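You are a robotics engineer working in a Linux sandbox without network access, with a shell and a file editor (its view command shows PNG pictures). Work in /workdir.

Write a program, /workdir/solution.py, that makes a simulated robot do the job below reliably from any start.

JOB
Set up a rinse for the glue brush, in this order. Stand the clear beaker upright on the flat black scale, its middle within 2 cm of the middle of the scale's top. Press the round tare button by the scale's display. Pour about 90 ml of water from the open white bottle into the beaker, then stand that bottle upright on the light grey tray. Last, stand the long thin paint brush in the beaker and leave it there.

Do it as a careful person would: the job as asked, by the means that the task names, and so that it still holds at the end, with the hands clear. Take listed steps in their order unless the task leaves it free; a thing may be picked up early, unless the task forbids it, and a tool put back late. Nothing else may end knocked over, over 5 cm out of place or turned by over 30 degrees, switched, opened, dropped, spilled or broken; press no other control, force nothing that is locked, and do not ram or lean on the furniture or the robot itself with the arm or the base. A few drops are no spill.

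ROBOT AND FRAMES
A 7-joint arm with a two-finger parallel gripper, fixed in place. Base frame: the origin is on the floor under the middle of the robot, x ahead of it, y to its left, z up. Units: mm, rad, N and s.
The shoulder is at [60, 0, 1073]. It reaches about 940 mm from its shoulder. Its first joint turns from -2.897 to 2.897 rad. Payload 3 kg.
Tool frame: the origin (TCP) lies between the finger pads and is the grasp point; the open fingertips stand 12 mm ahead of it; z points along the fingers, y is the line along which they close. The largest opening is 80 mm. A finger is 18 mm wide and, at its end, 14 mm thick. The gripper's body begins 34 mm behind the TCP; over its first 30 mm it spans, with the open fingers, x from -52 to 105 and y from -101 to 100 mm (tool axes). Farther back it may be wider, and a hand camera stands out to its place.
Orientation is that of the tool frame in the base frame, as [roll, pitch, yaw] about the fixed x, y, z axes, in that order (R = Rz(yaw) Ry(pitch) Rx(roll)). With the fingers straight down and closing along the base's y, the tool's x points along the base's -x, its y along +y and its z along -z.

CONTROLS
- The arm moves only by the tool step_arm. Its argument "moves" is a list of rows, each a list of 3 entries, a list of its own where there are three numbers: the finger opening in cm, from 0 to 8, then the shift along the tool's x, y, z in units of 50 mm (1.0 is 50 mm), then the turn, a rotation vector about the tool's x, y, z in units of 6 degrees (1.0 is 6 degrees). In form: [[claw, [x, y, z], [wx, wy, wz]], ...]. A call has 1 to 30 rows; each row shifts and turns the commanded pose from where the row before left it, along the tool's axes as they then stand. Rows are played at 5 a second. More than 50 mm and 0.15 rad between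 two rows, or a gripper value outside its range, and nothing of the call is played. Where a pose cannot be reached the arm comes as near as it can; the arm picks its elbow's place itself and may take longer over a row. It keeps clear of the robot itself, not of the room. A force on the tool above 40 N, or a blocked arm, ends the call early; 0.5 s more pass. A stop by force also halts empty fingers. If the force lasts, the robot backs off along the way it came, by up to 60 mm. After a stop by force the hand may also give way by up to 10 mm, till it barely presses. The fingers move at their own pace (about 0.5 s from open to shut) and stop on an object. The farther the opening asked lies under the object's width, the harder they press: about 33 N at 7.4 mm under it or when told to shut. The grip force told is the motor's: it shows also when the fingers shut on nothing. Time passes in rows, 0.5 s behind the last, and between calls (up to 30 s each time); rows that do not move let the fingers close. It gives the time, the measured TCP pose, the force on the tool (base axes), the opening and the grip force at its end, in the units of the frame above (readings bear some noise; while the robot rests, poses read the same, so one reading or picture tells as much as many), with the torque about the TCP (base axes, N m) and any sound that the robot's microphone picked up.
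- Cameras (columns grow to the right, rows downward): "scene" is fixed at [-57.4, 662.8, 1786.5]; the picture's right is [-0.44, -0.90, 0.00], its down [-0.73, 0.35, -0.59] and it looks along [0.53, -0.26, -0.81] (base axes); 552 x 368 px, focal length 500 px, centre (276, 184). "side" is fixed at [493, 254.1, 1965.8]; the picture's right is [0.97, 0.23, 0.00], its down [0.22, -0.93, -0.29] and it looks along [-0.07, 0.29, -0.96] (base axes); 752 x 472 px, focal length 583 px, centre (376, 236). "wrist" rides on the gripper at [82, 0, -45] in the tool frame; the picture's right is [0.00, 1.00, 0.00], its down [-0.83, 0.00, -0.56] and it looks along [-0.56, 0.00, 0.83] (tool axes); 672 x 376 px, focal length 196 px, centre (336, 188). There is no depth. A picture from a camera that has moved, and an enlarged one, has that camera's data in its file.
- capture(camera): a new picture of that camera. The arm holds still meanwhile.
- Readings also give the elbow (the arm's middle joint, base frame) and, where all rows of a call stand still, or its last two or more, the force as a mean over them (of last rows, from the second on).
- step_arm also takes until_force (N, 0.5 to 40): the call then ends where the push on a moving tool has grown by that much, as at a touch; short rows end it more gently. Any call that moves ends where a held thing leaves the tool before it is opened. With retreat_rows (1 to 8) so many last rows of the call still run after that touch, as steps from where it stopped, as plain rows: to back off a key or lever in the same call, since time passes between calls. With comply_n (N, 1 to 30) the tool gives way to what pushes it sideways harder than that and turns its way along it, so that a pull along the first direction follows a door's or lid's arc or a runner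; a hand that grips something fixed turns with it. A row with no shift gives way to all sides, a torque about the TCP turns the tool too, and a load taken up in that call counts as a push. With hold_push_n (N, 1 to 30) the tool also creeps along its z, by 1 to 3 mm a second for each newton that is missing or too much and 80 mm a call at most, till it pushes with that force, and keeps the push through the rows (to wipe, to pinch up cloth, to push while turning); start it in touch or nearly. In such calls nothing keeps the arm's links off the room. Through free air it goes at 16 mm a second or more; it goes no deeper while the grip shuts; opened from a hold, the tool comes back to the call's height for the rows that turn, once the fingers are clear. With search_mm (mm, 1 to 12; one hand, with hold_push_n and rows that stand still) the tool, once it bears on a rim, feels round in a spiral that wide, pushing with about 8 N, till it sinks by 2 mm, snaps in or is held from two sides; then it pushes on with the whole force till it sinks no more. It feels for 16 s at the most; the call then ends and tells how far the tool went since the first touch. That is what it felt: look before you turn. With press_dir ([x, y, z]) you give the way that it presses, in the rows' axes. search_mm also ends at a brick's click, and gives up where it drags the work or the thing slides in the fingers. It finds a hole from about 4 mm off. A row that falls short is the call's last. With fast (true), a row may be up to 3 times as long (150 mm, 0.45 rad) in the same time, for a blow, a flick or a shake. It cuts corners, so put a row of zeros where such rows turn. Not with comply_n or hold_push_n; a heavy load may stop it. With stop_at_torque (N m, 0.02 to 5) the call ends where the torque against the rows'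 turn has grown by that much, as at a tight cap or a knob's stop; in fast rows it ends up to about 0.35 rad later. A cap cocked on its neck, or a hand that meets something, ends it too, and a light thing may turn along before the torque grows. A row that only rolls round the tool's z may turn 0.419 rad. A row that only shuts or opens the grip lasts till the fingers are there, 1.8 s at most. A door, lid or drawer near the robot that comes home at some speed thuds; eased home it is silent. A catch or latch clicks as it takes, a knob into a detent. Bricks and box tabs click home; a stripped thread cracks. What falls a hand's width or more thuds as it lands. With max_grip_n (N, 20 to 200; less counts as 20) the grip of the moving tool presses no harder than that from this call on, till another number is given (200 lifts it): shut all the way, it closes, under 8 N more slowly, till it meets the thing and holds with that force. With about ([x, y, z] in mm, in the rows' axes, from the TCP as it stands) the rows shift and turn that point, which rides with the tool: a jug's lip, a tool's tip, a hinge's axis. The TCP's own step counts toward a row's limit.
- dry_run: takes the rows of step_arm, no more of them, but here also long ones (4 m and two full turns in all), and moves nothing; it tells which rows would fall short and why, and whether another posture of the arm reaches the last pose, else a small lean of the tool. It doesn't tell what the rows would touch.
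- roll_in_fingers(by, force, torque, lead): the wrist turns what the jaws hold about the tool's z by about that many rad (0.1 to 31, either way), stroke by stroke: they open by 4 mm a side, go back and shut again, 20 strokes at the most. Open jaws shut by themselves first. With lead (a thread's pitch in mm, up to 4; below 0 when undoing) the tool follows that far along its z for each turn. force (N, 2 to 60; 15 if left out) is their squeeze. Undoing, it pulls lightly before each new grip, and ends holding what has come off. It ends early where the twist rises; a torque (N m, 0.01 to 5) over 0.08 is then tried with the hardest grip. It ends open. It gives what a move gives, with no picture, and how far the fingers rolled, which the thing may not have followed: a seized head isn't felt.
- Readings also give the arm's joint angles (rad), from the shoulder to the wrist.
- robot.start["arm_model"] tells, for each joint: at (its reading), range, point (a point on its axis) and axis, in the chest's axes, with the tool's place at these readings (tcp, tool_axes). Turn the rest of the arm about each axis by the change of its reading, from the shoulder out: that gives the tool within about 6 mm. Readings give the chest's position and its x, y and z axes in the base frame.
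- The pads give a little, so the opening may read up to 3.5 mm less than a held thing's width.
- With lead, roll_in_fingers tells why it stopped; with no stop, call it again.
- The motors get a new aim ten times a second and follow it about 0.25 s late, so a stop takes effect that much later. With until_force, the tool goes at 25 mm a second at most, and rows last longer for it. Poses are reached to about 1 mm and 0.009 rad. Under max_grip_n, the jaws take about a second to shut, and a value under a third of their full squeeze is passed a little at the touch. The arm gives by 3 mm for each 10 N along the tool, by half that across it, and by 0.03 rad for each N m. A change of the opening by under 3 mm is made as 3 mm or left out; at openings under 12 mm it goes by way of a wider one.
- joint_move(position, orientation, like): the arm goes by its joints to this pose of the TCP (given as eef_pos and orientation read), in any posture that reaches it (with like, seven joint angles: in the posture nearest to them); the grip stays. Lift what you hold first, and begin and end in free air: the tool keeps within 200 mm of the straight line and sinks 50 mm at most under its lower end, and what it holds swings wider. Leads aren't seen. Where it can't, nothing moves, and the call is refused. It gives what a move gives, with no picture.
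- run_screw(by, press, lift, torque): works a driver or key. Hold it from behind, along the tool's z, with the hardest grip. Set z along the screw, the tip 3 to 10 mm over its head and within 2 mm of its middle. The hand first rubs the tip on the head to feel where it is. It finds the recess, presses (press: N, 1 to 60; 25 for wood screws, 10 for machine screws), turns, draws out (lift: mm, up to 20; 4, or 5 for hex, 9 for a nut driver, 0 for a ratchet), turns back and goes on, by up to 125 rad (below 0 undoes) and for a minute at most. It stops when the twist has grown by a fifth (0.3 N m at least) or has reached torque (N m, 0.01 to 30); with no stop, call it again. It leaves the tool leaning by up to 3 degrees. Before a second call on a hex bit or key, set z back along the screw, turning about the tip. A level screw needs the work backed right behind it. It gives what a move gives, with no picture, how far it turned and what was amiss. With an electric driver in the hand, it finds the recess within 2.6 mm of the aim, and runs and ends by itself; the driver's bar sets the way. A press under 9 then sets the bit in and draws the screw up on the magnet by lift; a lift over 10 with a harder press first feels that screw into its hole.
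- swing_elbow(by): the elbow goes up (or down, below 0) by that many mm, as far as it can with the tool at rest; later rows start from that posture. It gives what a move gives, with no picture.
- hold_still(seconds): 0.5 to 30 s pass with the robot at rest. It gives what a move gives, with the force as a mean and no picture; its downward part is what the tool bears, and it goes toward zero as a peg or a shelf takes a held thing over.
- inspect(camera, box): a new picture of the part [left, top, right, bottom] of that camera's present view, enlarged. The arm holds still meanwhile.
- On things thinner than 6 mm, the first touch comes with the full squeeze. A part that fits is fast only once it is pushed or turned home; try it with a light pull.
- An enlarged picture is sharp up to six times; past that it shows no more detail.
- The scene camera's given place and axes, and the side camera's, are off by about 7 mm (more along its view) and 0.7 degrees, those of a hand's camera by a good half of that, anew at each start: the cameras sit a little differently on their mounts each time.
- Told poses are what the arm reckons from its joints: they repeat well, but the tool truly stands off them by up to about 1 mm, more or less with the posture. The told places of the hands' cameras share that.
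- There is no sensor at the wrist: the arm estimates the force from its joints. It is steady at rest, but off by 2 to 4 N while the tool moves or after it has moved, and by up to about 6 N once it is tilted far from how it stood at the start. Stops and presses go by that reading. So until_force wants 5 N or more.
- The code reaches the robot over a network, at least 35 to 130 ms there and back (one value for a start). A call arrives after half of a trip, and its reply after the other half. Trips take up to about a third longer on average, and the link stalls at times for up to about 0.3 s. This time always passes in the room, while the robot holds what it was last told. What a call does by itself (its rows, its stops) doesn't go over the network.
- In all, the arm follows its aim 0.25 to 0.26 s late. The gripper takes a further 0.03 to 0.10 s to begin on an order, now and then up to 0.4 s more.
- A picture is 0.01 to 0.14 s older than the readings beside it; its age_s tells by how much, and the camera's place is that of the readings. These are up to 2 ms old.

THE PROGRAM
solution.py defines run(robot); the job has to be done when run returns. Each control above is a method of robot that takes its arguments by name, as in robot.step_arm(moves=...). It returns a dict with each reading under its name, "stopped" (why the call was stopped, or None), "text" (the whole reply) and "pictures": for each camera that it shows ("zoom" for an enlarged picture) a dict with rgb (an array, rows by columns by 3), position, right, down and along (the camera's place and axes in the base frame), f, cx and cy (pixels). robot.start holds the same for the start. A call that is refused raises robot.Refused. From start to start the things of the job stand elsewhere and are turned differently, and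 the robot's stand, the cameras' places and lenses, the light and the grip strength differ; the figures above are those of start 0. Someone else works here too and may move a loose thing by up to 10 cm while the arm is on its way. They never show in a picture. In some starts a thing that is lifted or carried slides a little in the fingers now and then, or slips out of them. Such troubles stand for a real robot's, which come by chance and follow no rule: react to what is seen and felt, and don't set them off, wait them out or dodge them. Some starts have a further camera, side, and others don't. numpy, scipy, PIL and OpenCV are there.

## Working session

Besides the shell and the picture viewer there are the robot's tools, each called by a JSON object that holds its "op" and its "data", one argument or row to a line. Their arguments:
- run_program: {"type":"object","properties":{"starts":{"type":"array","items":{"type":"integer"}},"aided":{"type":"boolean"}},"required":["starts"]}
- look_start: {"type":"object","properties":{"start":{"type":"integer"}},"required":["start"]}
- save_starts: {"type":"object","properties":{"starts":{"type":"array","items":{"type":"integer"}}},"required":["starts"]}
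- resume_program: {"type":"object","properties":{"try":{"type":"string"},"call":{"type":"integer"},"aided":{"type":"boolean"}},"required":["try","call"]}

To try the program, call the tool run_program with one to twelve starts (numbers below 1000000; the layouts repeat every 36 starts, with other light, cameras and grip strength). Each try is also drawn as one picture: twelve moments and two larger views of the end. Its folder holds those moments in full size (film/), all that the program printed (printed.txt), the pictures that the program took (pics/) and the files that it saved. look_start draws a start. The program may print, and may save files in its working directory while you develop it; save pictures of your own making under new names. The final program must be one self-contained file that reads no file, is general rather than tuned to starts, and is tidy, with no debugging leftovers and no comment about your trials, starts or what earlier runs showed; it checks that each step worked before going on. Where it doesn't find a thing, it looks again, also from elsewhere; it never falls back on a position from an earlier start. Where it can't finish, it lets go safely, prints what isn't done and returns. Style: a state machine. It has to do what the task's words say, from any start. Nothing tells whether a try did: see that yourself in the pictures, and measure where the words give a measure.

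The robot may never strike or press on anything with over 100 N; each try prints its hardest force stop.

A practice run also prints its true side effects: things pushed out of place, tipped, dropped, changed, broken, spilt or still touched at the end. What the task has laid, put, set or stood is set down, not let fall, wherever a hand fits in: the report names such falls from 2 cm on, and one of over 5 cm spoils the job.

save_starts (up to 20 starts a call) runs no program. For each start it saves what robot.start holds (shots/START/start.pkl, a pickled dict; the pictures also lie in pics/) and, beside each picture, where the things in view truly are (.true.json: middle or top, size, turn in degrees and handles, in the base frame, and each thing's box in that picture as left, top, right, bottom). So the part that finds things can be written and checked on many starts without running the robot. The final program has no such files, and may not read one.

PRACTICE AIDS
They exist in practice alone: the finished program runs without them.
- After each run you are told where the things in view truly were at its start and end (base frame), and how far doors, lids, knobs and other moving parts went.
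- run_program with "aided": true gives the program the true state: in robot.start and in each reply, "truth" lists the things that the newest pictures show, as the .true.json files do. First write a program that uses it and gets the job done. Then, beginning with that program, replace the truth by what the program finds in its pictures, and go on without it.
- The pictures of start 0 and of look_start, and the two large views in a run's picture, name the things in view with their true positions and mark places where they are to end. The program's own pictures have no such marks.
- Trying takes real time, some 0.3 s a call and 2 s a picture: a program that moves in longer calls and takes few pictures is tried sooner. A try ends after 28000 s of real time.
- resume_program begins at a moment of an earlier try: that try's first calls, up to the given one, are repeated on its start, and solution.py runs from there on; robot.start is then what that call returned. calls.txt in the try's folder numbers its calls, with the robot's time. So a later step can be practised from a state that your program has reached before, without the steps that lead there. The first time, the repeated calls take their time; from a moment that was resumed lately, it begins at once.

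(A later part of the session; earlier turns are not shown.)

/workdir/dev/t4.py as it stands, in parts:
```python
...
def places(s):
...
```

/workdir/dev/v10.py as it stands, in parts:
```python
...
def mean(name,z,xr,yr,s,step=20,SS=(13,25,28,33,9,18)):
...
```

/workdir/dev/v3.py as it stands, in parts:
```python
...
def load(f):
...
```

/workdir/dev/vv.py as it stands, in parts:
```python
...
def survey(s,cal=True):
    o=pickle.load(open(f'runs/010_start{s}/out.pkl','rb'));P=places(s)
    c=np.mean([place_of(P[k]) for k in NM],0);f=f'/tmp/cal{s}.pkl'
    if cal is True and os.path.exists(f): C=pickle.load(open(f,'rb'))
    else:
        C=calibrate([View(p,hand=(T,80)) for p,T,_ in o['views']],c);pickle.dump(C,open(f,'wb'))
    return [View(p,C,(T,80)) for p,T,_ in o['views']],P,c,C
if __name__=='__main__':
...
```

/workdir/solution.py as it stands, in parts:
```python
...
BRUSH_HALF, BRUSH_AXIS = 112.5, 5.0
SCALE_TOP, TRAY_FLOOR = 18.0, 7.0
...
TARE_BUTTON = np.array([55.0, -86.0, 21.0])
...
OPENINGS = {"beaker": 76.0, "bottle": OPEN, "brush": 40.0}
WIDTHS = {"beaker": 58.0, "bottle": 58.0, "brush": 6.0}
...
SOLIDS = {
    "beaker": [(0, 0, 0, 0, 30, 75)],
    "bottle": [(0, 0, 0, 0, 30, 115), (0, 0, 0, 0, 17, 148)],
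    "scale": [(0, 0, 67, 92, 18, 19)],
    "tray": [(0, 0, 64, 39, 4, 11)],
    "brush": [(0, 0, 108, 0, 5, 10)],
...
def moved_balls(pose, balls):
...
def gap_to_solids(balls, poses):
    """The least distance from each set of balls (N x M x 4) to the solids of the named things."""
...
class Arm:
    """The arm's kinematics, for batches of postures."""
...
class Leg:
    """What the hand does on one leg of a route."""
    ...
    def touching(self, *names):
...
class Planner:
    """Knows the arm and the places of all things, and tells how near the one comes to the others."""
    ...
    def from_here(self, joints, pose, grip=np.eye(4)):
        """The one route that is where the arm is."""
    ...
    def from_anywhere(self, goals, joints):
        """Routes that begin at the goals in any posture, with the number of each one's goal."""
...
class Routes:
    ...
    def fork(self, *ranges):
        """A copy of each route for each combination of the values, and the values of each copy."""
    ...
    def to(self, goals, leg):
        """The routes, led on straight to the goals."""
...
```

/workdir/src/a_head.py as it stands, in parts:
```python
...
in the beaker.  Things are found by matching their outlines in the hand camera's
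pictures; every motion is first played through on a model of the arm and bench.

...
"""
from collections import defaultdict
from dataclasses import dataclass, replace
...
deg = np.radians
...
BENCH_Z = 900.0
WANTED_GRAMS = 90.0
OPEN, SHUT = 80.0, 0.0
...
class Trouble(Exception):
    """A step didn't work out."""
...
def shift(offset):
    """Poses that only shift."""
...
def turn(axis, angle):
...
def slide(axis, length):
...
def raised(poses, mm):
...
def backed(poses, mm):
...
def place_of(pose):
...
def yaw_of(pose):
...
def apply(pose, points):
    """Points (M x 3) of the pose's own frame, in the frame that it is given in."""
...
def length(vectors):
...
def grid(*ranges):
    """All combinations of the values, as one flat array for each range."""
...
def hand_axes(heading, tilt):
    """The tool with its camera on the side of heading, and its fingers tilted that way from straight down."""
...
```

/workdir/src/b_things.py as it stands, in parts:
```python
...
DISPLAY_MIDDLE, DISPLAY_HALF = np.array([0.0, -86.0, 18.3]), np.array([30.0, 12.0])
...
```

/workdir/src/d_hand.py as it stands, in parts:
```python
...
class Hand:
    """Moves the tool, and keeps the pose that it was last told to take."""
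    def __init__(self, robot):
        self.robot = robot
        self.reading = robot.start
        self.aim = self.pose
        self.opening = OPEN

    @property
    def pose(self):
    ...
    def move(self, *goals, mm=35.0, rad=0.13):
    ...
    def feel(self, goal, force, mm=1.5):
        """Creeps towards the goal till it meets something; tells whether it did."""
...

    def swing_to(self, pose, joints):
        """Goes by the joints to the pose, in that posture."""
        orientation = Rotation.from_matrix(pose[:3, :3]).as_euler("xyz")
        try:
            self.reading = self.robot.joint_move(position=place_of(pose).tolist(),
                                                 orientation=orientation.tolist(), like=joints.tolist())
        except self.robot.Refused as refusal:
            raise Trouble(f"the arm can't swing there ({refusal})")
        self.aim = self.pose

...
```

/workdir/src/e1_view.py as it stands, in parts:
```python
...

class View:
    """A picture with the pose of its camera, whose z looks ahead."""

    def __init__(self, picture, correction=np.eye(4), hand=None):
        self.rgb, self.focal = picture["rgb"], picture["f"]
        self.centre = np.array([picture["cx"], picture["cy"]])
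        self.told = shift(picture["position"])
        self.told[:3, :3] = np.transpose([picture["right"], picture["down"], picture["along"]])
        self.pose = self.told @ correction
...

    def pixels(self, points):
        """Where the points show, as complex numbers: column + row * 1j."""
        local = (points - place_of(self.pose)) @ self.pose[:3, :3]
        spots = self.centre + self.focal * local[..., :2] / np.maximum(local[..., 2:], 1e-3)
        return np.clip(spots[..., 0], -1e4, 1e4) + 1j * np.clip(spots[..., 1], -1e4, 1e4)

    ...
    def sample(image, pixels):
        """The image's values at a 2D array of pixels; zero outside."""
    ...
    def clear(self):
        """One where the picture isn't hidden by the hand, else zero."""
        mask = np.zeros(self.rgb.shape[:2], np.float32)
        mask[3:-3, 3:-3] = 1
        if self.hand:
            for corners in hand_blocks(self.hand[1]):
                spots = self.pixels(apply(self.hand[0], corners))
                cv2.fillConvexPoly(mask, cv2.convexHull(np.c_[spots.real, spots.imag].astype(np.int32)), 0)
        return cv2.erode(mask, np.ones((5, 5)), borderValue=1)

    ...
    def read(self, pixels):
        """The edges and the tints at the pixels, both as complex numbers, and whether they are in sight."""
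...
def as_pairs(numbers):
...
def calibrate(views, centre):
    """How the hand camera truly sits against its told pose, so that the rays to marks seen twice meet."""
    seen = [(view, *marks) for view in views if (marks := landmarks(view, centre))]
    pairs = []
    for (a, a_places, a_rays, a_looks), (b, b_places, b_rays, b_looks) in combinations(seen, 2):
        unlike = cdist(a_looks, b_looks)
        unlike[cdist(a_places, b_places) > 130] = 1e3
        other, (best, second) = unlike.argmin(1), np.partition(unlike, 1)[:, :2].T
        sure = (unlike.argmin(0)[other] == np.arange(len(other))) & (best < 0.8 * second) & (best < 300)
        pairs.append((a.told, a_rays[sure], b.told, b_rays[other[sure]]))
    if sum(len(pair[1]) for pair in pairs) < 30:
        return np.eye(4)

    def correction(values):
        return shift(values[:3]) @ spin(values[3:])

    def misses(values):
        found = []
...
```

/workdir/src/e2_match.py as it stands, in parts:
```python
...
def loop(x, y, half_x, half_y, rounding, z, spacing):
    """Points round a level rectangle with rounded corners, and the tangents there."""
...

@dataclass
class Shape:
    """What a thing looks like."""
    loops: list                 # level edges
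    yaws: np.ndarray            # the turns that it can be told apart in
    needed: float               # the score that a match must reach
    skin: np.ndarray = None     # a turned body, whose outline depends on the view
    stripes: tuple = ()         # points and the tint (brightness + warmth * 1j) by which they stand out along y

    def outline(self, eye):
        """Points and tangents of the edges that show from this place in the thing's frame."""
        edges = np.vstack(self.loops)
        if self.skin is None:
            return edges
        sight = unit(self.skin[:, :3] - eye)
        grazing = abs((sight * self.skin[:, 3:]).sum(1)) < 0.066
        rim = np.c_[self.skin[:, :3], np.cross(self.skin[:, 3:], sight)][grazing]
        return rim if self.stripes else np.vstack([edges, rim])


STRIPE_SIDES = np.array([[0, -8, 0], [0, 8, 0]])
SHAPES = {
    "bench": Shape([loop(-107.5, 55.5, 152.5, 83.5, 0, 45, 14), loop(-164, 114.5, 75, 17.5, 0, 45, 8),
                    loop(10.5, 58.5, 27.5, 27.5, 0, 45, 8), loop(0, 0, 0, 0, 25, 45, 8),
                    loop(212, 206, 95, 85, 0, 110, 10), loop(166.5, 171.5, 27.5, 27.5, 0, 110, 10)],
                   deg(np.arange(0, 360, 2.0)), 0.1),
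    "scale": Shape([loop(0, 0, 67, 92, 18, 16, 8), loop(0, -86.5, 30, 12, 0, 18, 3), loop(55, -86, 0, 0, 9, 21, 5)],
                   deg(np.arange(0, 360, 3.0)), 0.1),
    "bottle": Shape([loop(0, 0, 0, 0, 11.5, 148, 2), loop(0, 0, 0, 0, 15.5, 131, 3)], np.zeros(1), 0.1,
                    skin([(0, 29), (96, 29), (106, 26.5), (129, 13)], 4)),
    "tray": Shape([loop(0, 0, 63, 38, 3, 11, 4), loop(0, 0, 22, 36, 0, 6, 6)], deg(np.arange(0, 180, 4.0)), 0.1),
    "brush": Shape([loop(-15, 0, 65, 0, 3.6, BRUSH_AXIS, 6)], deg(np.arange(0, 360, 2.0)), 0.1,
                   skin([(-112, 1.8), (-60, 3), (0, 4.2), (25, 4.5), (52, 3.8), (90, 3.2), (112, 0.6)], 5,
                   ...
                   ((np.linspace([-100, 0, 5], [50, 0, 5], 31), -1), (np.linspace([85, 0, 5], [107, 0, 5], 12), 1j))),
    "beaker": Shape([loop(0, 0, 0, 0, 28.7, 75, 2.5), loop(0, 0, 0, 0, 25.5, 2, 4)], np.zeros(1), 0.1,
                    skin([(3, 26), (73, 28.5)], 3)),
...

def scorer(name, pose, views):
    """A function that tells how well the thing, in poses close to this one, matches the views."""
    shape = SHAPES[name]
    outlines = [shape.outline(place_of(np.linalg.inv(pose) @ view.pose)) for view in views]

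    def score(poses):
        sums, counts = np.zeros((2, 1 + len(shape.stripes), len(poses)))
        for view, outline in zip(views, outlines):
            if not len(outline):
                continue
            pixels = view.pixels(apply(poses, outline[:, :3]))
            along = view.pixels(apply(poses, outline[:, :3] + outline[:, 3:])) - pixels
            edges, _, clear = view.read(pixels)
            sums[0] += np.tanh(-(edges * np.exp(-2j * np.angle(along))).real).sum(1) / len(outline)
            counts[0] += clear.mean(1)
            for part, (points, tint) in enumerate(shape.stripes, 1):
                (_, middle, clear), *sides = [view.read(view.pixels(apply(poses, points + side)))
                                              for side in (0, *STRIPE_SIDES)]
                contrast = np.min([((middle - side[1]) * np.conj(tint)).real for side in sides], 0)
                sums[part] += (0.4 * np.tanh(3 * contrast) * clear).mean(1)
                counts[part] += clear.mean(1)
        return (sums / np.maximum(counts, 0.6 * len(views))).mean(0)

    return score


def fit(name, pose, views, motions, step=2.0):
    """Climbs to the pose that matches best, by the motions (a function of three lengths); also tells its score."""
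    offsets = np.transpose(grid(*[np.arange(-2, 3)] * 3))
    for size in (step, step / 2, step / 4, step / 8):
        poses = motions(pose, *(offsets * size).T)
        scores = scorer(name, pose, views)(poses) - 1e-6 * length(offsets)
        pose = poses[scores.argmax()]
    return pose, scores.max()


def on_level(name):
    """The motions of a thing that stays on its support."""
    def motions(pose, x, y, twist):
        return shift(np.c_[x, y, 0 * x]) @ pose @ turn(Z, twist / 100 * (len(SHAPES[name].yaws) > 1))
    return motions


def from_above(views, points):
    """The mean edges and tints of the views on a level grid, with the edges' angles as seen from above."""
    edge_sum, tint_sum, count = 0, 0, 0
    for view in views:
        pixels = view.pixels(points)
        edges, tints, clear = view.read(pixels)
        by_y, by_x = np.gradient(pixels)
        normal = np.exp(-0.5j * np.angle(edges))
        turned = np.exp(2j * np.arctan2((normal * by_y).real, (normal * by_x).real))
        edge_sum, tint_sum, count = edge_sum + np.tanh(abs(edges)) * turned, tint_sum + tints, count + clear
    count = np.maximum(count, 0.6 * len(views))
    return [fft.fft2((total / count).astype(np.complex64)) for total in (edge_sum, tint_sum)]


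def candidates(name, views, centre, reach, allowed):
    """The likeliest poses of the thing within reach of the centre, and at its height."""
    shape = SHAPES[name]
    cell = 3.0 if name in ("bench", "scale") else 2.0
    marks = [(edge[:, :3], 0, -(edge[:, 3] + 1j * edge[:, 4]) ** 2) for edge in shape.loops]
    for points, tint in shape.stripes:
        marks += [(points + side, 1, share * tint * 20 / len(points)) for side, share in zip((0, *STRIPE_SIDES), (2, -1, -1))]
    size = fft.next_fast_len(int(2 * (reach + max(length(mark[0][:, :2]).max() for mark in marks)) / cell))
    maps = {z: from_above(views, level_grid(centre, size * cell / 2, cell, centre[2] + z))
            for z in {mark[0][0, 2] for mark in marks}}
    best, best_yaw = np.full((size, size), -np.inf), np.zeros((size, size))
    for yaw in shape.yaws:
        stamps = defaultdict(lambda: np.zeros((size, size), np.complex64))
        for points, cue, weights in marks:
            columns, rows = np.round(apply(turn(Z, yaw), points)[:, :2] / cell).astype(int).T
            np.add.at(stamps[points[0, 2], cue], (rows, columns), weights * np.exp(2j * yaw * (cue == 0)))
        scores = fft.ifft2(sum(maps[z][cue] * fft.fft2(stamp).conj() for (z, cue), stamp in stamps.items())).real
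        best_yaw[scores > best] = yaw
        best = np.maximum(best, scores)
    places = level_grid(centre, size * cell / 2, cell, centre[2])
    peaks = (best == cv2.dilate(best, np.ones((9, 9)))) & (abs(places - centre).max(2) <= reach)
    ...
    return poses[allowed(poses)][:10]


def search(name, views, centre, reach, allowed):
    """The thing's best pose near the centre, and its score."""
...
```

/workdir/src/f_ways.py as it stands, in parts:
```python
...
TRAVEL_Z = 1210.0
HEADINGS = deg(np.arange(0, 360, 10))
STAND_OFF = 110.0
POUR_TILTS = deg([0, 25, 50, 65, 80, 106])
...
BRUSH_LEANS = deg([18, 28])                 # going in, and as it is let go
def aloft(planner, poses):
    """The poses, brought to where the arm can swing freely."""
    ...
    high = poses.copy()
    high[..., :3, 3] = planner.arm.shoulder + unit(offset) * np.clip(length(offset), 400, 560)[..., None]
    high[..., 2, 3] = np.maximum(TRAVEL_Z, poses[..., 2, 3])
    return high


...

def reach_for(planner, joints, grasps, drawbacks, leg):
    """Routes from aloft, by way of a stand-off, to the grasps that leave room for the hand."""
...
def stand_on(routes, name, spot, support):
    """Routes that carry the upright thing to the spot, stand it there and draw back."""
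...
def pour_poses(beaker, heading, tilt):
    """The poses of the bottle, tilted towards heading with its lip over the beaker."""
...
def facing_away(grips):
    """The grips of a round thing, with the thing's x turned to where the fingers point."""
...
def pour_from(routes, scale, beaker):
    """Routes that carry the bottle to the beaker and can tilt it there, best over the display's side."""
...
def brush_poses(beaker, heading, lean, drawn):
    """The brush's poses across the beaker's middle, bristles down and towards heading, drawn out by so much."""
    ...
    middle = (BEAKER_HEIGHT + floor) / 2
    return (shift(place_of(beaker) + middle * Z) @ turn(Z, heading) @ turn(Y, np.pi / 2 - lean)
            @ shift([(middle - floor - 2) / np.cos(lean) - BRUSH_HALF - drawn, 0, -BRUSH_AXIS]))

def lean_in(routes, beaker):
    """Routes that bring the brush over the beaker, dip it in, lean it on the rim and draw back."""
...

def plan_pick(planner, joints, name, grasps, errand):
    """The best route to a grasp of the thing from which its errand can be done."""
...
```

View /tmp/m.png

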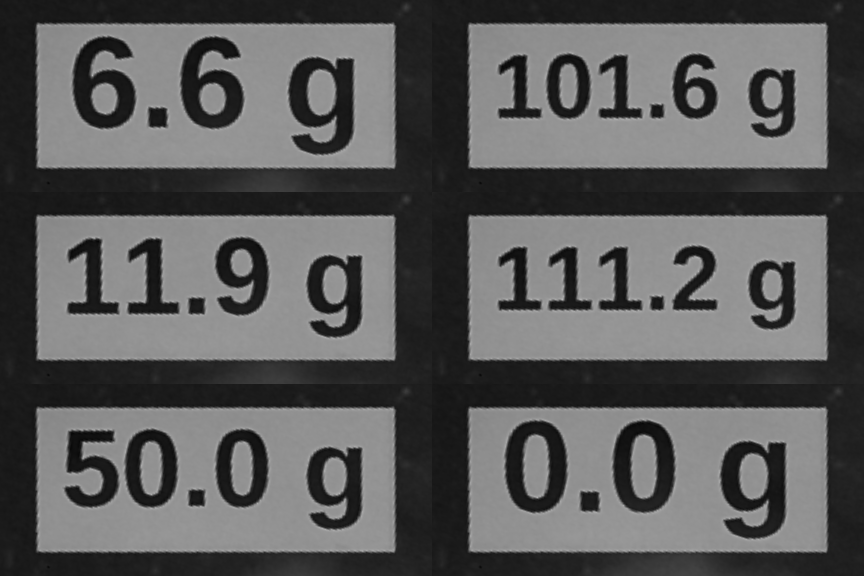

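```bash
cd /workdir; cat > dev/o2.py <<'E'
import pickle,numpy as np,cv2
R,txt=pickle.load(open('/tmp/glyph.pkl','rb'));G={d:[] for d in '0123456789'}
for r,t in zip(R,txt):
    t=t.replace('.','')
    if len(t)!=3: continue
    for d,x in zip(t,(-20.8,-10.75,4.35)):
        G[d].append(cv2.resize(cv2.getRectSubPix(r,(60,84),((x+36)*6-.5,(16-2)*6-.5)),(10,14),interpolation=cv2.INTER_AREA))
rows=['']*14
for d in G:
    g=np.median(G[d],0);g=np.clip((148-g)/(148-25),0,1)
    for i in range(14): rows[i]+=''.join('.+#'[int(round(v*2))] for v in g[i])+' '
open('/tmp/art.txt','w').write('\n'.join(r.strip() for r in rows));print(open('/tmp/art.txt').read())
E
python dev/o2.py
cat > src/e3_display.py <<E

# ------------------------------------------------------- reading the display

DIGITS = """
$(cat /tmp/art.txt)
"""
INK = np.float32([[".+#".index(sign) for sign in "".join(row.split())] for row in DIGITS.strip().splitlines()])
GLYPHS = np.hsplit(INK, 10)

# The text shrinks to fit the display: a digit's width and where each digit begins. The last one counts tenths.
TEXT_LAYOUTS = [(12.05, (0, 18.1)), (10.05, (0, 10.05, 25.15)), (8.35, (0, 8.35, 16.7, 29.35))]


def read_display(view, scale):
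    """The grams that the scale's display shows in this view, or None if they can't be read for sure."""
    readings = []
    for width, starts in TEXT_LAYOUTS:
        cell = width / 20
        x, y = np.meshgrid(np.arange(-55, 55, cell), np.arange(35, -35, -cell))
        pixels = view.pixels(apply(scale, DISPLAY_MIDDLE + np.dstack([x, y, 0 * x])))
        ink = cv2.GaussianBlur(-view.sample(view.rgb[..., 1].astype(np.float32), pixels), None, 0.8)
        glyphs = [cv2.GaussianBlur(cv2.resize(glyph, (20, 28)), None, 0.8) for glyph in GLYPHS]
        matches = np.array([cv2.dilate(cv2.matchTemplate(ink, glyph, cv2.TM_CCOEFF_NORMED), np.ones((3, 3)))
                            for glyph in glyphs])
        columns = np.round(np.array(starts) / cell).astype(int)
        span = matches.shape[2] - columns[-1]
        slots = np.array([matches[:, :, column:column + span] for column in columns]).reshape(len(columns), 10, -1)
        slots = slots[:, :, slots.max(1).mean(0).argmax()]
        second, best = np.sort(slots)[:, -2:].T
        readings.append((best.min(), (best - second)[:-1].min(), int("".join(map(str, slots.argmax(1)))) / 10))
    match, lead, grams = max(readings)
    return grams if match > 0.8 and lead > 0.02 else None
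E
python - <<'E'
s=open('/workdir/src/e1_view.py').read()
i,j=s.index('class View:'),s.index('    def pixels(')
s=s[:i]+'''@dataclass
class View:
    """A picture with the pose of its camera, whose z looks ahead."""
    rgb: np.ndarray
    focal: float
    centre: np.ndarray
    pose: np.ndarray
    hand: tuple = ()        # the tool's pose and the fingers' opening, if the camera rides on it

    @staticmethod
    def of(picture, hand=()):
        pose = shift(picture["position"])
        pose[:3, :3] = np.transpose([picture["right"], picture["down"], picture["along"]])
        return View(picture["rgb"], picture["f"], np.array([picture["cx"], picture["cy"]]), pose, hand)

    def corrected(self, correction):
        return replace(self, pose=self.pose @ correction)

    @cached_property
    def half(self):
        rgb = cv2.resize(self.rgb, None, fx=0.5, fy=0.5, interpolation=cv2.INTER_AREA)
        return replace(self, rgb=rgb, focal=self.focal / 2, centre=self.centre / 2)

    def reduced(self, points, mm):
        """The view, reduced till so many mm at the nearest of the points span only a few pixels."""
        span = self.focal * mm / length(points - place_of(self.pose)).min()
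        return self.half.reduced(points, mm) if span > 3 and len(self.rgb) > 60 else self

'''+s[j:]
s=s.replace("pairs.append((a.told, a_rays[sure], b.told, b_rays[other[sure]]))","pairs.append((a.pose, a_rays[sure], b.pose, b_rays[other[sure]]))")
s=s.replace("mask[3:-3, 3:-3] = 1","mask[1:-1, 1:-1] = 1").replace("np.ones((5, 5)), borderValue=1)","np.ones((3, 3)))")
open('/workdir/src/e1_view.py','w').write(s)
s=open('/workdir/src/e2_match.py').read()
s=s.replace("loop(0, 0, 63, 38, 3, 11, 4), loop(0, 0, 22, 36, 0, 6, 6)","loop(0, 0, 64.5, 39.5, 3, 9.5, 4), loop(0, 0, 22.5, 38, 0, 4, 7)").replace("loop(0, 0, 67, 92, 18, 16, 8)","loop(0, 0, 66.5, 91.5, 18, 16, 8)").replace("25.5, 2, 4","26, 2, 4")
s=s.replace("(sums / np.maximum(counts, 0.6 * len(views))).mean(0)","(sums / weight_of(counts, views)).mean(0)").replace("    count = np.maximum(count, 0.6 * len(views))\n","    count = weight_of(count, views)\n")
s=s.replace('''def scorer(''','''def weight_of(counts, views):
    """What sums over so many sightings are divided by: a little more, so that a glimpse counts for less."""
    return np.maximum(counts, 0.6) + 0.15 * len(views)


def scorer(''')
s=s.replace('''        scores = scorer(name, pose, views)(poses) - 1e-6 * length(offsets)
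''','''        points = apply(pose, SHAPES[name].loops[0][:, :3])
        scores = scorer(name, pose, [view.reduced(points, size) for view in views])(poses) - 1e-6 * length(offsets)
''')
s=s.replace('''def from_above(''','''def in_fingers(tool):
    """The motions of a thing between the fingers."""
    def motions(pose, x, z, twist):
        return tool @ shift(np.c_[x, 0 * x, z]) @ turn(Y, twist / 60) @ np.linalg.inv(tool) @ pose
    return motions


def from_above(''')
s=s.replace('''    maps = {z: from_above(views,''','''    views = [view.reduced(centre[None], cell) for view in views]
    maps = {z: from_above(views,''')
open('/workdir/src/e2_match.py','w').write(s)
s=open('/workdir/dev/vv.py').read()
s=s.replace("View(p,hand=(T,80))","View.of(p,(T,80))").replace("View(p,C,(T,80))","View.of(p,(T,80)).corrected(C)")
open('/workdir/dev/vv.py','w').write(s)
E
cat > dev/o3.py <<'E'
from vv import *
L=pickle.load(open('runs/009_start5/out.pkl','rb'));Sc=shift([596,364,900])@turn(Z,deg(-59))
L8=pickle.load(open('runs/008_start5/out.pkl','rb'))
t=time.time();print([(read_display(View.of(l[1]),Sc)) for l in L if l[0][0]!='w']);print((time.time()-t)/57)
print([(read_display(View.of(l[1]),Sc)) for l in L if l[0][0]=='w'])
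print([(l[0],read_display(View.of(l[1]),Sc)) for l in L8 if l[0] in('d','dside') or l[0][0]!='d'])
E
python dev/o3.py
```

```text
....++.... .......... ....++.... ....++.... .......... .......... ....+++... .......... ...++++... ....++....
..+####+.. ...+##+... ..######.. ..######.. .....###+. .########. ..+#####.. +########. ..######.. ..#####+..
.+##++##+. .+####+... .###++###. .###++###. ....+###+. .###+++++. .+##++##+. +########. .###++###. .###++##+.
.##+..+##. .##+##+... .##+..+##. +##+..+##. ...+####.. .##+...... .##+..+++. ......+##. .##+..+##. +##+..+##.
.##+..+##. .+..##+... ......+##. ......+##. ...##.##+. .##+...... .##....... ......##.. .##+..+##. +##...+##.
+##...+##. ....##+... ......###. ......##+. ..+#+.##.. .##+###+.. +##.++++.. .....##+.. .+##..##+. +##...+##+
+##....##. ....##+... .....+##.. ...+###+.. ..##..##+. .#######+. +#######+. ....+##... ..+####+.. .##+..+##+
+##....##. ....##+... ....###+.. ...+####.. .##...##+. .+++..+##+ +###..+##. ....##+... .+##++##+. .+#######+
.##....##. ....##+... ...###.... ......+##. +#+...##+. .......##+ +##+...##+ ...+##.... .##+..+##. ..+##++##.
.##+..+##. ....##+... ..###..... .......##+ ########## .......##+ .##+...##+ ...+#+.... +##....##+ ......+##.
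.##+..+##. ....##+... .+##...... +##....##+ ++++++###+ +##...+##+ .##+..+##. ...##+.... +##....##+ .++...+##.
.+##++##+. .+++###+++ +###+####. .###++###. ......##+. .###++###. .+##++###. ...##..... .###..+##. .###++##+.
..+####+.. .########+ +########+ .+######+. ......##+. .+######.. ..+#####.. ..+##..... .+######+. ..#####+..
...+++.... .......... ....+..... ...++++... .......... ...++++... ....+++... ....+..... ...++++... ...+++....
[6.6, 11.9, 15.1, 16.9, 17.3, 21.2, 24.2, 25.7, 26.7, 30.7, 33.4, 35.1, 35.8, 39.1, 42.5, 44.4, 45.8, 50.0, 52.6, 53.8, 54.4, 58.4, 61.4, 62.6, 63.2, 65.6, 67.3, 68.3, 68.8, 72.3, 74.2, 75.6, 76.8, 81.3, 84.1, 85.5, 86.1, 90.1, 93.1, 95.2, 95.9, 98.8, 101.6, 103.2, 103.9, 106.8, 109.0, 110.2, 111.2, 113.9, 116.1, 117.6, 118.5, 120.6, 122.1, 123.1, 123.5]
0.04511264750832006
[16.9, 25.7, 35.1, 44.5, 53.8, 62.6, None, 75.7, 85.5, None, 103.3, None, None, None]
[('beaker aloft', 3.4), ('beaker near', None), ('beaker at', None), ('beaker shut', None), ('beaker lifted', None), ('beaker above', 0.0), ('beaker down', None), ('beaker left', 30.0), ('beaker done', None), ('d', 30.0), ('tare near', 30.0), ('d', 30.0), ('tare done', 0.0), ('d', 0.0), ('bottle aloft', None), ('bottle near', None), ('bottle at', 0.0), ('bottle shut', 0.0), ('bottle lifted', None), ('pour0', None), ('pour50', 0.0), ('pour50s', 0.0), ('pour50d', None), ('pour56', 0.0), ('pour60', 0.0), ('pour64', 0.0), ('pour68', 0.0), ('pour72', 0.0), ('pour76', None), ('pour80', 0.0), ('pour84', None), ('dside', None), ('pour end', None), ('bottle above', None), ('bottle down', 6.6), ('bottle left', None), ('bottle done', None), ('brush aloft', None), ('brush near', None), ('brush at', None), ('brush shut', None), ('brush lifted', None), ('brush above', None), ('brush in', None), ('brush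 leant', None), ('brush left', None), ('end', None)]
```

```bash
cd /workdir; cat > src/e4_eye.py <<'E'

class Eye:
    """Takes the pictures."""

    def __init__(self, robot, hand):
        self.robot, self.hand = robot, hand
        self.views = {camera: View.of(picture) for camera, picture in robot.start["pictures"].items()}
        self.cameras = sorted(self.views)
        self.mount = np.linalg.inv(hand.pose) @ self.views["wrist"].pose
        self.correction = np.eye(4)

    def snap(self):
        """A view from the hand, with the camera's pose as it is told."""
        picture = self.robot.capture(camera="wrist")["pictures"]["wrist"]
        return View.of(picture, (self.hand.pose, self.hand.width))

    def look(self):
        return self.snap().corrected(self.correction)

    def enlarge(self, camera, point, reach):
        """An enlarged view of what lies within reach of the point, or None if that is out of the picture."""
        view = self.views[camera]
        if camera == "wrist":
            view = replace(view, pose=self.hand.pose @ self.mount)
        size, spot = np.array(view.rgb.shape[1::-1]), as_pairs(view.pixels(point))
        if (spot < 0).any() or (spot > size).any():
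            return None
        half = size / 2 * np.clip(2 * reach * view.focal / length(point - place_of(view.pose)) / size[1], 1 / 6, 0.7)
        middle = np.clip(spot, half, size - half)
        box = np.r_[middle - half, middle + half].astype(int).tolist()
        zoom = View.of(self.robot.inspect(camera=camera, box=box)["pictures"]["zoom"])
        return zoom.corrected(self.correction) if camera == "wrist" else zoom

    def grams(self, scale):
        """What the display shows to the first camera that can read it, or None."""
        for camera in self.cameras:
            view = self.enlarge(camera, apply(scale, [DISPLAY_MIDDLE])[0], 55)
            grams = view and read_display(view, scale)
            if grams is not None:
                self.cameras.sort(key=lambda other: other != camera)
                return grams
        return None
E
cat > src/g_job.py <<'E'

# ------------------------------------------------------------------- the job

TOPS = {"bench": 0.0, "scale": SCALE_TOP, "tray": TRAY_FLOOR}
RESTS_ON = {"bench": ["bench"], "scale": ["bench"], "tray": ["bench"],
            "bottle": ["bench", "tray"], "brush": ["bench"], "beaker": ["bench", "scale"]}

# Looks over the bench: bearing from the middle of things, heading from inward and tilt, all in degrees.
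SURVEY_ROUNDS = [[(-22, 0, 15), (0, 80, 38), (22, -20, -8)], [(10, -80, 30), (0, 0, 10), (-15, 70, 5)],
                 [(35, 0, 20), (-35, -40, 20), (0, 130, 25)], [(60, 0, 15), (-60, 0, 15), (15, 40, 20)]]


class Moved(Trouble):
    """A thing isn't where it was."""

    def __init__(self, name):
        super().__init__(f"the {name} isn't where it was")
        self.name = name


class Job:
    """The state machine. Each state is a method that checks its own work and returns the next state."""

    def __init__(self, robot):
        self.hand = Hand(robot)
        self.eye = Eye(robot, self.hand)
        self.places = {}
        self.planner = Planner(Arm(robot.start), self.places)
        self.held = None
        self.grip = np.eye(4)       # the held thing's pose in the tool's frame
        self.grip_error = np.eye(4)  # from how it shows to the hand camera, to how it is
        self.taken_from = None
        self.tared = self.poured = self.brush_in = False
        self.doubted = None

    def run(self):
        state, setbacks = self.survey, Counter()
        while state:
            try:
                state = state()
            except Trouble as trouble:
                print(f"{state.__name__}: {trouble}")
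                setbacks[state] += 1
                self.doubted = getattr(trouble, "name", None) or self.held
                state = self.recover if setbacks[state] <= 5 and state != self.give_up else self.give_up
                if setbacks[self.give_up]:
                    state = None

    # ---- states

    def survey(self):
        """Looks over the bench, calibrates the hand camera on the way, and finds all things."""
        scene = self.eye.views["scene"].pose
        centre = place_of(scene) + scene[:3, 2] * (BENCH_Z - scene[2, 3]) / scene[2, 2]
        centre = self.on_bench(self.bearing(centre), 600)
        told = []
        for number, looks in enumerate(SURVEY_ROUNDS):
            for aside, heading, tilt in looks:
                told += self.look_down(self.on_bench(self.bearing(centre) + deg(aside), 570), deg(heading), deg(tilt))
            self.eye.correction = calibrate(told, centre)
            views = [view.corrected(self.eye.correction) for view in told]
            self.places.clear()
            for name in SHAPES if number else ["bench", "scale"]:
                self.locate(name, views, centre, 500)
            if len(self.places) == len(SHAPES):
                return self.next_step()
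            if self.places:
                centre = self.on_bench(np.mean([self.bearing(place_of(pose)) for pose in self.places.values()]), 600)
        raise Trouble("not found: " + ", ".join(name for name in SHAPES if name not in self.places))

    def take_beaker(self):
        self.take("beaker", beaker_grasps, lambda routes: stand_on(routes, "beaker", self.top_of("scale"), "scale"))
        return self.place_beaker

    def place_beaker(self):
        self.stand("scale")
        return self.next_step()

    def tare(self):
        scale = self.places["scale"]
        route = reach_for(self.planner, self.hand.joints, *tare_presses(scale), Leg(SHUT, "scale")).best()
        self.go_near(route, "scale", SHUT)
        press = self.places["scale"] @ np.linalg.inv(scale) @ route.last[0]
        self.hand.move(raised(press, 10), mm=20)
        self.hand.feel(raised(press, -7), 7)
        self.hand.move(raised(press, 30), route.poses[0, 1])
        grams = self.eye.grams(self.places["scale"])
        if grams is None:
            self.look_down(place_of(self.places["scale"]), 0, deg(15))
            grams = self.eye.grams(self.places["scale"])
        if grams is None or grams > 0.5:
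            raise Trouble(f"the display shows {grams} after the tare")
        self.tared = True
        return self.next_step()

    def take_bottle(self):
        def errand(routes):
            if not self.poured:
                routes = pour_from(routes, self.places["scale"], self.places["beaker"])
                routes = routes[np.argsort(routes.cost)[:8]]
            return stand_on(routes, "bottle", self.top_of("tray"), "tray")

        self.take("bottle", bottle_grasps, errand)
        return self.next_step()

    def pour(self):
        """Tilts the bottle little by little, and ever less as the display nears the amount."""
        route = pour_from(self.here(), self.places["scale"], self.places["beaker"]).best()
        self.hand.move(*route.poses[0, 1:])
        heading, self.grip = yaw_of(route.last[0] @ route.grips[0]), route.grips[0]
        try:
            self.tip(heading, 25)
            self.watch("scale", "beaker")
            self.tip(heading, 50)
            tilt, grams, dry = 60.0, 0.0, 0
            while grams < WANTED_GRAMS - 2:
                dry += tilt >= np.degrees(POUR_TILTS[-1])
                if dry > 5:
                    break
                tilt += 2.5 if grams < 1 else np.clip((WANTED_GRAMS - grams) / 32, 0.3, 2)
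                tilt = min(tilt, np.degrees(POUR_TILTS[-1]))
                self.tip(heading, tilt)
                if grams < WANTED_GRAMS - 8:
                    self.hand.wait(0.5)
                    self.watch()
                grams = self.weigh(heading, tilt)
        finally:
            if self.holds():
                self.tip(heading, 50)
        self.hand.wait(1.0)
        grams = self.weigh(heading, 50)
        self.tip(heading, 0)
        if grams < WANTED_GRAMS - 5 and dry <= 5:
            raise Trouble(f"there are only {grams} g in the beaker")
        print(f"poured {grams} g")
        self.poured = True
        return self.place_bottle

    def place_bottle(self):
        self.stand("tray")
        return self.next_step()

    def take_brush(self):
        self.take("brush", brush_grasps, lambda routes: lean_in(routes, self.places["beaker"]))
        return self.place_brush

    def place_brush(self):
        route = lean_in(self.here(), self.places["beaker"]).best()
        self.hand.move(*route.poses[0, 1:3])
        self.watch("beaker")
        heading = yaw_of(route.poses[0, 2] @ route.grips[0] @ turn(Y, -np.pi / 2 + deg(1)) @ turn(Z, 0))
        heading = np.arctan2(*(route.poses[0, 2] @ route.grips[0])[1::-1, 0])
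        self.carry(brush_poses(self.places["beaker"], heading, BRUSH_LEANS[0], 50), mm=15)
        self.watch()
        for lean in BRUSH_LEANS:
            goal = brush_poses(self.places["beaker"], heading, lean, 0) @ np.linalg.inv(self.grip)
            if self.hand.feel(goal, 7, mm=3):
                break
        self.let_go(80)
        self.brush_in = True
        del self.places["brush"]
        return self.check

    def check(self):
        """Looks at the finished work from above."""
        views = self.look_round(self.places["beaker"])
        for name in ("scale", "tray", "bottle", "beaker"):
            self.locate(name, views)
        if not leans_in(views, self.places["beaker"]):
            self.brush_in = False
            raise Trouble("the brush isn't in the beaker")
        if self.stands_on("beaker", "scale") and self.stands_on("bottle", "tray"):
            print("all done")
            return None
        return self.next_step()

    def recover(self):
        """Gets clear, and looks again where things are."""
        lost = self.held and not self.holds()
        if lost:
            self.places[self.held], self.held = shift(place_of(self.hand.pose) * [1, 1, 0] + BENCH_Z * Z), None
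        if len(self.places) < len(SHAPES) - 1:
            return self.survey
        if not self.held:
            self.hand.grip(OPEN if lost else self.hand.opening)
        about = self.places.get(self.doubted, self.places["scale"])
        views = self.look_round(about)
        for name in RESTS_ON:
            if name not in (self.held, "bench") and not (name == "brush" and self.brush_in):
                wide = name not in self.places or (lost and name == self.doubted)
                if not self.locate(name, views, *((place_of(about), 400) if wide else ())) and wide:
                    raise Trouble(f"the {name} can't be found")
        return self.next_step()

    def give_up(self):
        """Puts back what the hand holds, gets clear and tells what is left."""
        left = {"the beaker on the scale": self.stands_on("beaker", "scale"), "the tare": self.tared,
                "the water": self.poured, "the bottle on the tray": self.stands_on("bottle", "tray"),
                "the brush in the beaker": self.brush_in}
        print("not done: " + ", ".join(step for step, done in left.items() if not done))
        if self.held and self.holds():
            self.carry(raised(self.taken_from, 170))
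            self.hand.feel(raised(self.taken_from, -15) @ np.linalg.inv(self.grip), 7, mm=3)
            self.let_go(STAND_OFF)
        self.rise()

    def next_step(self):
        """The state that carries on from how things stand."""
        if self.held:
            return {"beaker": self.place_beaker, "brush": self.place_brush,
                    "bottle": self.place_bottle if self.poured else self.pour}[self.held]
        if not self.stands_on("beaker", "scale"):
            return self.take_beaker
        if not self.tared:
            return self.tare
        if not (self.poured and self.stands_on("bottle", "tray")):
            return self.take_bottle
        return self.check if self.brush_in else self.take_brush

    # ---- knowing where things are

    def bearing(self, point):
        return np.arctan2(*(point - self.planner.arm.shoulder)[1::-1])

    def on_bench(self, bearing, distance):
        return np.r_[self.planner.arm.shoulder[:2] + distance * as_pairs(np.exp(1j * bearing)), BENCH_Z]

    def top_of(self, support):
        return place_of(self.places[support]) + TOPS[support] * Z

    def stands_on(self, name, support):
        if name == self.held or name not in self.places or support not in self.places:
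            return False
        offset = place_of(self.places[name]) - self.top_of(support)
        return abs(offset[2]) < 2 and length(offset) < (15 if support == "scale" else 30)

    def best_match(self, name, views, centre, reach):
        """Where the thing matches best within reach of the centre, on any support that it can be on."""
        found = [(None, 0.0)]
        for support in RESTS_ON[name]:
            others = {other: pose for other, pose in self.places.items()
                      if other not in (name, self.held) and RESTS_ON[other] == ["bench"] or
                      other == "bottle" and name == "beaker" and self.held != "bottle"}
            if support == "bench":
                middle, span = np.r_[centre[:2], BENCH_Z], reach
            elif support in self.places and length(self.top_of(support) - centre) < reach + 100:
                middle, span = self.top_of(support), 100 if support == "scale" else 40
                others = {other: pose for other, pose in others.items() if other != support}
            else:
                continue

            def free(poses):
                balls = moved_balls(poses, np.array([(0, 0, 0, 1.0)]))
                distance = length((place_of(poses) - self.planner.arm.shoulder)[:, :2])
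                return (gap_to_solids(balls, others) > 0) & (distance > 230) & (distance < 950)

            found.append(search(name, views, middle, span, free))
        return max(found, key=lambda match: match[1])

    def locate(self, name, views, centre=None, reach=140):
        """Finds the thing in the views, by default near where it was; tells whether it did."""
        pose, score = self.best_match(name, views, place_of(self.places[name]) if centre is None else centre, reach)
        if score < SHAPES[name].needed:
            return False
        self.places[name] = pose
        return True

    def watch(self, *names):
        """Takes a look: follows the held thing's slide in the fingers, and makes sure of the named things."""
        view = self.eye.look()
        if self.held:
            tool = self.hand.pose
            seen, score = fit(self.held, tool @ self.grip @ np.linalg.inv(self.grip_error), [view], in_fingers(tool), 4)
            grip = np.linalg.inv(tool) @ seen @ self.grip_error
            if score > SHAPES[self.held].needed and differ(self.held, grip, self.grip, 2.5):
                self.grip = grip
        for name in names:
            pose, score = fit(name, self.places[name], [view], on_level(name))
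            rival = self.best_match(name, [view], place_of(pose), 130)
            if score < SHAPES[name].needed or rival[1] > score + 0.05:
                raise Moved(name)
            if differ(name, pose, self.places[name], 4):
                self.places[name] = pose

    def look_down(self, point, heading, tilt):
        """A view, as it is told, from high over the point; none if the arm can't get there."""
        self.rise()
        goal = aloft(self.planner, shift(point) @ hand_axes(self.bearing(point) + np.pi + heading, tilt))
        try:
            route = self.planner.from_anywhere(goal[None], self.hand.joints)[0].best()
            self.hand.swing_to(goal, route.first[0], OPEN)
        except Trouble:
            return []
        return [self.eye.snap()]

    def look_round(self, place):
        """Views of the place from several sides."""
        if not self.held:
            told = sum((self.look_down(place_of(place), deg(heading), deg(tilt))
                        for heading, tilt in ((70, 15), (0, 5), (-70, 15))), [])
            return [view.corrected(self.eye.correction) for view in told]
        views = []
        start = self.hand.aim
        for lift, aside in ((40, 0), (70, 45), (70, -45)):
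            self.hand.move(raised(start, lift) @ slide(Y, aside))
            views.append(self.eye.look())
        self.hand.move(raised(start, 40))
        return views

    # ---- handling things

    def holds(self):
        return self.hand.width > WIDTHS[self.held] / 2

    def here(self):
        return self.planner.from_here(self.hand.joints, self.hand.aim, self.grip)

    def rise(self):
        if self.hand.aim[2, 3] < TRAVEL_Z - 10:
            leg = Leg(self.hand.opening).touching(*SOLIDS, "top")
            routes, upward = self.here().fork([0.0, 1.0])
            routes = routes.to(raised(backed(routes.last, 60 * (1 - upward)), 60 * upward), leg)
            routes = routes.to(aloft(self.planner, routes.last), leg)
            self.hand.move(*routes.poses[np.argmin(routes.effort - routes.gap / 20), 1:])

    def go_near(self, route, name, opening):
        """Goes to the route's stand-off, with an eye on the thing."""
        self.rise()
        self.hand.swing_to(route.poses[0, 0], route.first[0], opening)
        self.hand.move(route.poses[0, 1])
        self.watch(name)

    def take(self, name, grasps, errand):
        self.rise()
        route = plan_pick(self.planner, self.hand.joints, name, grasps, errand)
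        self.go_near(route, name, OPENINGS[name])
        self.grip = route.grips[0]
        for share in (0.45, 0.0):
            short = share * (place_of(route.poses[0, 1]) - place_of(route.poses[0, 2]))
            if self.hand.feel(shift(short) @ self.places[name] @ np.linalg.inv(self.grip), 12, mm=5):
                raise Trouble(f"the hand met something on its way to the {name}")
            self.watch(name)
        self.grip = np.linalg.inv(self.hand.aim) @ self.places[name]
        self.grip[1, 3] = route.grips[0, 1, 3]
        self.hand.grip(SHUT)
        if abs(self.hand.width - WIDTHS[name]) > 4.5:
            self.hand.grip(OPENINGS[name])
            raise Moved(name)
        self.held, self.taken_from = name, self.places[name]
        if name == "bottle":
            self.grip = facing_away(self.grip)
        tool = self.hand.pose
        seen, _ = fit(name, tool @ self.grip, [self.eye.look()], in_fingers(tool), 1.5)
        self.grip_error = np.linalg.inv(seen) @ tool @ self.grip
        self.hand.move(raised(self.hand.aim, 12), mm=6)
        self.watch()

    def carry(self, *places, **pace):
        self.hand.move(*[place @ np.linalg.inv(self.grip) for place in places], **pace)

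    def stand(self, support):
        """Stands the held thing on the middle of the support."""
        name = self.held
        route = stand_on(self.here(), name, self.top_of(support), support).best()
        self.hand.move(*route.poses[0, 1:3])
        self.watch(support)
        facing = turn(Z, yaw_of(route.poses[0, 3] @ self.grip))
        self.carry(raised(shift(self.top_of(support)) @ facing, 14), mm=12)
        self.watch(support)
        standing = shift(self.top_of(support)) @ facing
        self.carry(raised(standing, 10), mm=12)
        if not self.hand.feel(raised(standing, -12) @ np.linalg.inv(self.grip), 6) or not self.holds():
            raise Trouble(f"the {name} didn't meet the {support}")
        self.places[name] = standing
        self.let_go(STAND_OFF)
        self.watch(name)

    def let_go(self, draw):
        self.hand.grip(OPENINGS[self.held])
        self.held = None
        self.hand.move(backed(self.hand.aim, draw), mm=20)

    def tip(self, heading, tilt):
        """Brings the bottle to this tilt, in degrees, with its lip over the beaker."""
        now, goal = np.arccos(np.clip((self.hand.aim @ self.grip)[2, 2], -1, 1)), deg(tilt)
        passed = [angle for angle in POUR_TILTS if min(now, goal) + 0.05 < angle < max(now, goal) - 0.05]
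        tilts = sorted(passed, reverse=bool(goal < now)) + [goal]
        self.carry(*[pour_poses(self.places["beaker"], heading, angle) for angle in tilts], mm=20, rad=0.08)

    def weigh(self, heading, tilt):
        """The grams in the beaker; where the display is hidden, the bottle is tipped back for a look."""
        for angle in [tilt] + [angle for angle in (65, 50, 25, 0) if angle < tilt]:
            if angle != tilt:
                self.tip(heading, angle)
            grams = self.eye.grams(self.places["scale"])
            if grams is not None:
                return grams
        raise Moved("scale")


def run(robot):
    Job(robot).run()
E
python - <<'E'
s=open('/workdir/src/g_job.py').read()
s=s.replace("        heading = yaw_of(route.poses[0, 2] @ route.grips[0] @ turn(Y, -np.pi / 2 + deg(1)) @ turn(Z, 0))\n        heading = np.arctan2(*(route.poses[0, 2] @ route.grips[0])[1::-1, 0])\n","        heading = yaw_of(route.poses[0, 2] @ route.grips[0])\n")
s=s.replace("heading, self.grip = yaw_of(route.last[0] @ route.grips[0]), route.grips[0]","heading = yaw_of(route.last[0] @ self.grip)")
open('/workdir/src/g_job.py','w').write(s)
s=open('/workdir/src/f_ways.py').read()
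s=s.replace('''def reach_for(''','''def tare_presses(scale):
    """Poses in which the lowest part of the shut fingertips just touches the tare button."""
    headings, tilts = grid(HEADINGS[::2], deg([0, 25, -25]))
    button = shift(apply(scale, [TARE_BUTTON])[0])
    return backed(button @ hand_axes(headings, tilts) @ slide(X, 8 * np.sign(tilts)), 12), 4 * abs(tilts)


def reach_for(''')
s=s.replace('''def plan_pick(''','''def leans_in(views, beaker):
    """Whether the views show the brush leaning in the beaker."""
    headings, leans = grid(deg(np.arange(0, 360, 3)), deg(np.arange(24, 37, 1.5)))
    poses = brush_poses(beaker, headings, leans, 0)
    scores = [scorer("brush", batch[0], views)(batch) for batch in np.split(poses, 24)]
    _, score = fit("brush", poses[np.argmax(scores)], views, lambda pose, *lengths: shift(np.transpose(lengths)) @ pose)
    return score > SHAPES["brush"].needed


def plan_pick(''')
s=s.replace('''    height = ''','''    height = ''').replace('''    return (shift(place_of(beaker) + middle * Z) @ turn(Z, heading) @ turn(Y, np.pi / 2 - lean)
            @ shift([(middle - floor - 2) / np.cos(lean) - BRUSH_HALF - drawn, 0, -BRUSH_AXIS]))''','''    return (shift(place_of(beaker) + middle * Z) @ turn(Z, heading) @ turn(Y, np.pi / 2 - lean)
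            @ slide(X, (middle - floor - 2) / np.cos(lean) - BRUSH_HALF - drawn) @ slide(Z, -BRUSH_AXIS))''')
s=s.replace("np.clip(length(offset), 400, 560)","np.clip(length(offset), 400, 580)")
open('/workdir/src/f_ways.py','w').write(s)
s=open('/workdir/src/e2_match.py').read()
s=s.replace('''def on_level(''','''def differ(name, pose, other, mm):
    """Whether the two poses put some part of the thing further apart than that."""
    points = np.vstack(SHAPES[name].loops)[:, :3]
    return length(apply(pose, points) - apply(other, points)).max() > mm


def on_level(''')
for n,v in (('deg(np.arange(0, 360, 2.0)), 0.1),','deg(np.arange(0, 360, 2.0)), 0.27),'),('deg(np.arange(0, 360, 3.0)), 0.1)','deg(np.arange(0, 360, 3.0)), 0.3)'),('np.zeros(1), 0.1,','np.zeros(1), 0.16,'),('4.0)), 0.1)','4.0)), 0.2)'),('2.0)), 0.1,','2.0)), 0.17,')): s=s.replace(n,v)
open('/workdir/src/e2_match.py','w').write(s)
s=open('/workdir/src/d_hand.py').read()
s=s.replace('''    def swing_to(self, pose, joints):
        """Goes by the joints to the pose, in that posture."""
''','''    def swing_to(self, pose, joints, opening):
        """Goes by the joints to the pose, in that posture and with that opening."""
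''').replace('''        self.aim = self.pose

    def wait''','''        self.aim = self.pose
        self.grip(opening)

    def wait''')
open('/workdir/src/d_hand.py','w').write(s)
s=open('/workdir/src/a_head.py').read()
s=s.replace("from collections import defaultdict","from collections import Counter, defaultdict")
open('/workdir/src/a_head.py','w').write(s)
E
cat > dev/probe.py <<'E'


# ---- development probes
import pickle, time, traceback
NM={'beaker':'beaker','scale':'bench scale','bottle':'rinse water bottle','tray':'parts tray','brush':'small paint brush'}
np.set_printoptions(precision=1, suppress=True, linewidth=200)
class Spy:
    def __init__(s,robot): s.r=robot;s.start=robot.start;s.Refused=robot.Refused;s.T={};s.pics=[];s.f=open('log.txt','w');s.t=0;s.n=0;s.job=None;s.see(robot.start)
    def log(s,*a): print(f'[{s.n} {s.t:.0f}s]',*a,file=s.f,flush=True)
    def see(s,r):
        for t in r.get('truth') or []:
            for k,n in NM.items():
                if t['name']==n:
                    o=s.T.get(k)
                    if o and s.job and k!=s.job.held and length(np.subtract(o['centre'],t['centre']))>3 and s.last.get(k)!='held': s.log('TRUTH MOVED',k,o['centre'],o['yaw'],'->',t['centre'],t['yaw'],'tilt',t['tilt'])
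                    s.T[k]=t;s.last[k]='held' if s.job and s.job.held==k else ''
    last={}
    def __getattr__(s,name):
        def call(**k):
            r=getattr(s.r,name)(**k);s.n+=1;s.t=r.get('t',s.t);s.see(r)
            if r.get('stopped'): s.log('STOP',name,r['stopped'][:110],r['eef_pos'],r['contact_force'],r['gripper_width'])
            for l in r['text'].splitlines():
                if l.startswith('heard'): s.log(l)
            for c,p in (r.get('pictures') or {}).items():
                j=s.job;s.pics.append(dict(n=s.n,cam=k.get('camera'),kind=c,pic=dict(p,rgb=cv2.imencode('.png',p['rgb'])[1]) if c!='zoom' else dict(p,rgb=cv2.imencode('.jpg',p['rgb'])[1]),tool=j.hand.pose,width=j.hand.width,T=dict(s.T),state=s.state,held=j.held,grip=j.grip.copy(),gerr=j.grip_error.copy(),places=dict(j.places),corr=j.eye.correction))
            return r
        return call
def run(robot):
    global fit,print
    spy=Spy(robot);spy.state='';job=Job(spy);spy.job=job;t0=time.process_time()
    import builtins
    def print(*a,**k):
        if 'file' in k: return builtins.print(*a,**k)
        builtins.print(*a);spy.log('PRINT',*a)
    def err(k):
        if k not in spy.T or k not in job.places: return ''
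        t=spy.T[k];d=(np.degrees(yaw_of(job.places[k]))-t['yaw']+90)%180-90
        return f"{k} {place_of(job.places[k])[:2]-t['centre'][:2]}"+('' if k in('beaker','bottle') else f' {d:.1f}')
    def wrap(name):
        f=getattr(Job,name)
        def g(self,*a):
            spy.state=name;spy.log('STATE',name,f'cpu {time.process_time()-t0:.0f}');r=f(self,*a)
            if name in('survey','recover','check'): spy.log('  errs',*[err(k) for k in NM],'corr',place_of(self.eye.correction))
            return r
        g.__name__=name;setattr(Job,name,g)
    for n in 'survey take_beaker place_beaker tare take_bottle pour place_bottle take_brush place_brush check recover give_up'.split(): wrap(n)
    W=Job.watch;F=fit;fits=[]
    def fit(name,*a):
        r=F(name,*a);fits.append((name,r[1]));return r
    def watch(self,*names):
        fits.clear();g0=self.grip
        try: return W(self,*names)
        finally:
            o=[]
            if self.held:
                c={'beaker':37.5,'bottle':74,'brush':5}[self.held];p=self.hand.pose@self.grip;t=spy.T.get(self.held);ax=p[:3,0 if self.held=='brush' else 2]
                tl=np.degrees(np.arccos(np.clip(ax[2],-1,1)));tl=abs(tl-90) if self.held=='brush' else tl
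                o.append(f"held {fits[0][1]:.2f}"+(' SLID' if self.grip is not g0 else '')+(f" err {apply(p,[[0,0,c]])[0]-t['centre']} tilt {tl:.1f}/{t['tilt']}" if t else ''))
            for k in names:
                sc=[round(float(x),2) for n,x in fits if n==k];o.append(f"{k} {sc[:1]} {sorted(set(sc[1:]))[::-1][:3]} {err(k)}")
            if names or self.grip is not g0 or spy.state!='pour': spy.log('  watch',*o)
    Job.watch=watch
    G=Eye.grams
    def grams(self,sc):
        r=G(self,sc);spy.log('  grams',r,self.cameras[0],f"{np.degrees(np.arccos(np.clip((job.hand.pose@job.grip)[2,2],-1,1))):.1f}" if job.held else '');return r
    Eye.grams=grams
    L=Job.locate
    def locate(self,name,*a):
        fits.clear();r=L(self,name,*a);spy.log('  locate',name,r,sorted({round(float(x),2) for n,x in fits})[::-1][:4]);return r
    Job.locate=locate
    try: job.run()
    except Exception: spy.log(traceback.format_exc());raise
    finally: spy.log('END',f'cpu {time.process_time()-t0:.0f}',fits[-1:]);pickle.dump(spy.pics,open('out.pkl','wb'))
E
cat > dev/mk.sh <<'E'
cd /workdir; cat src/[a-g]*.py > solution.py; [ "$1" = final ] || cat dev/probe.py >> solution.py; python -c "import ast;ast.parse(open('solution.py').read())"; wc -l solution.py
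E
sh dev/mk.sh
```

```text
1455 solution.py
```

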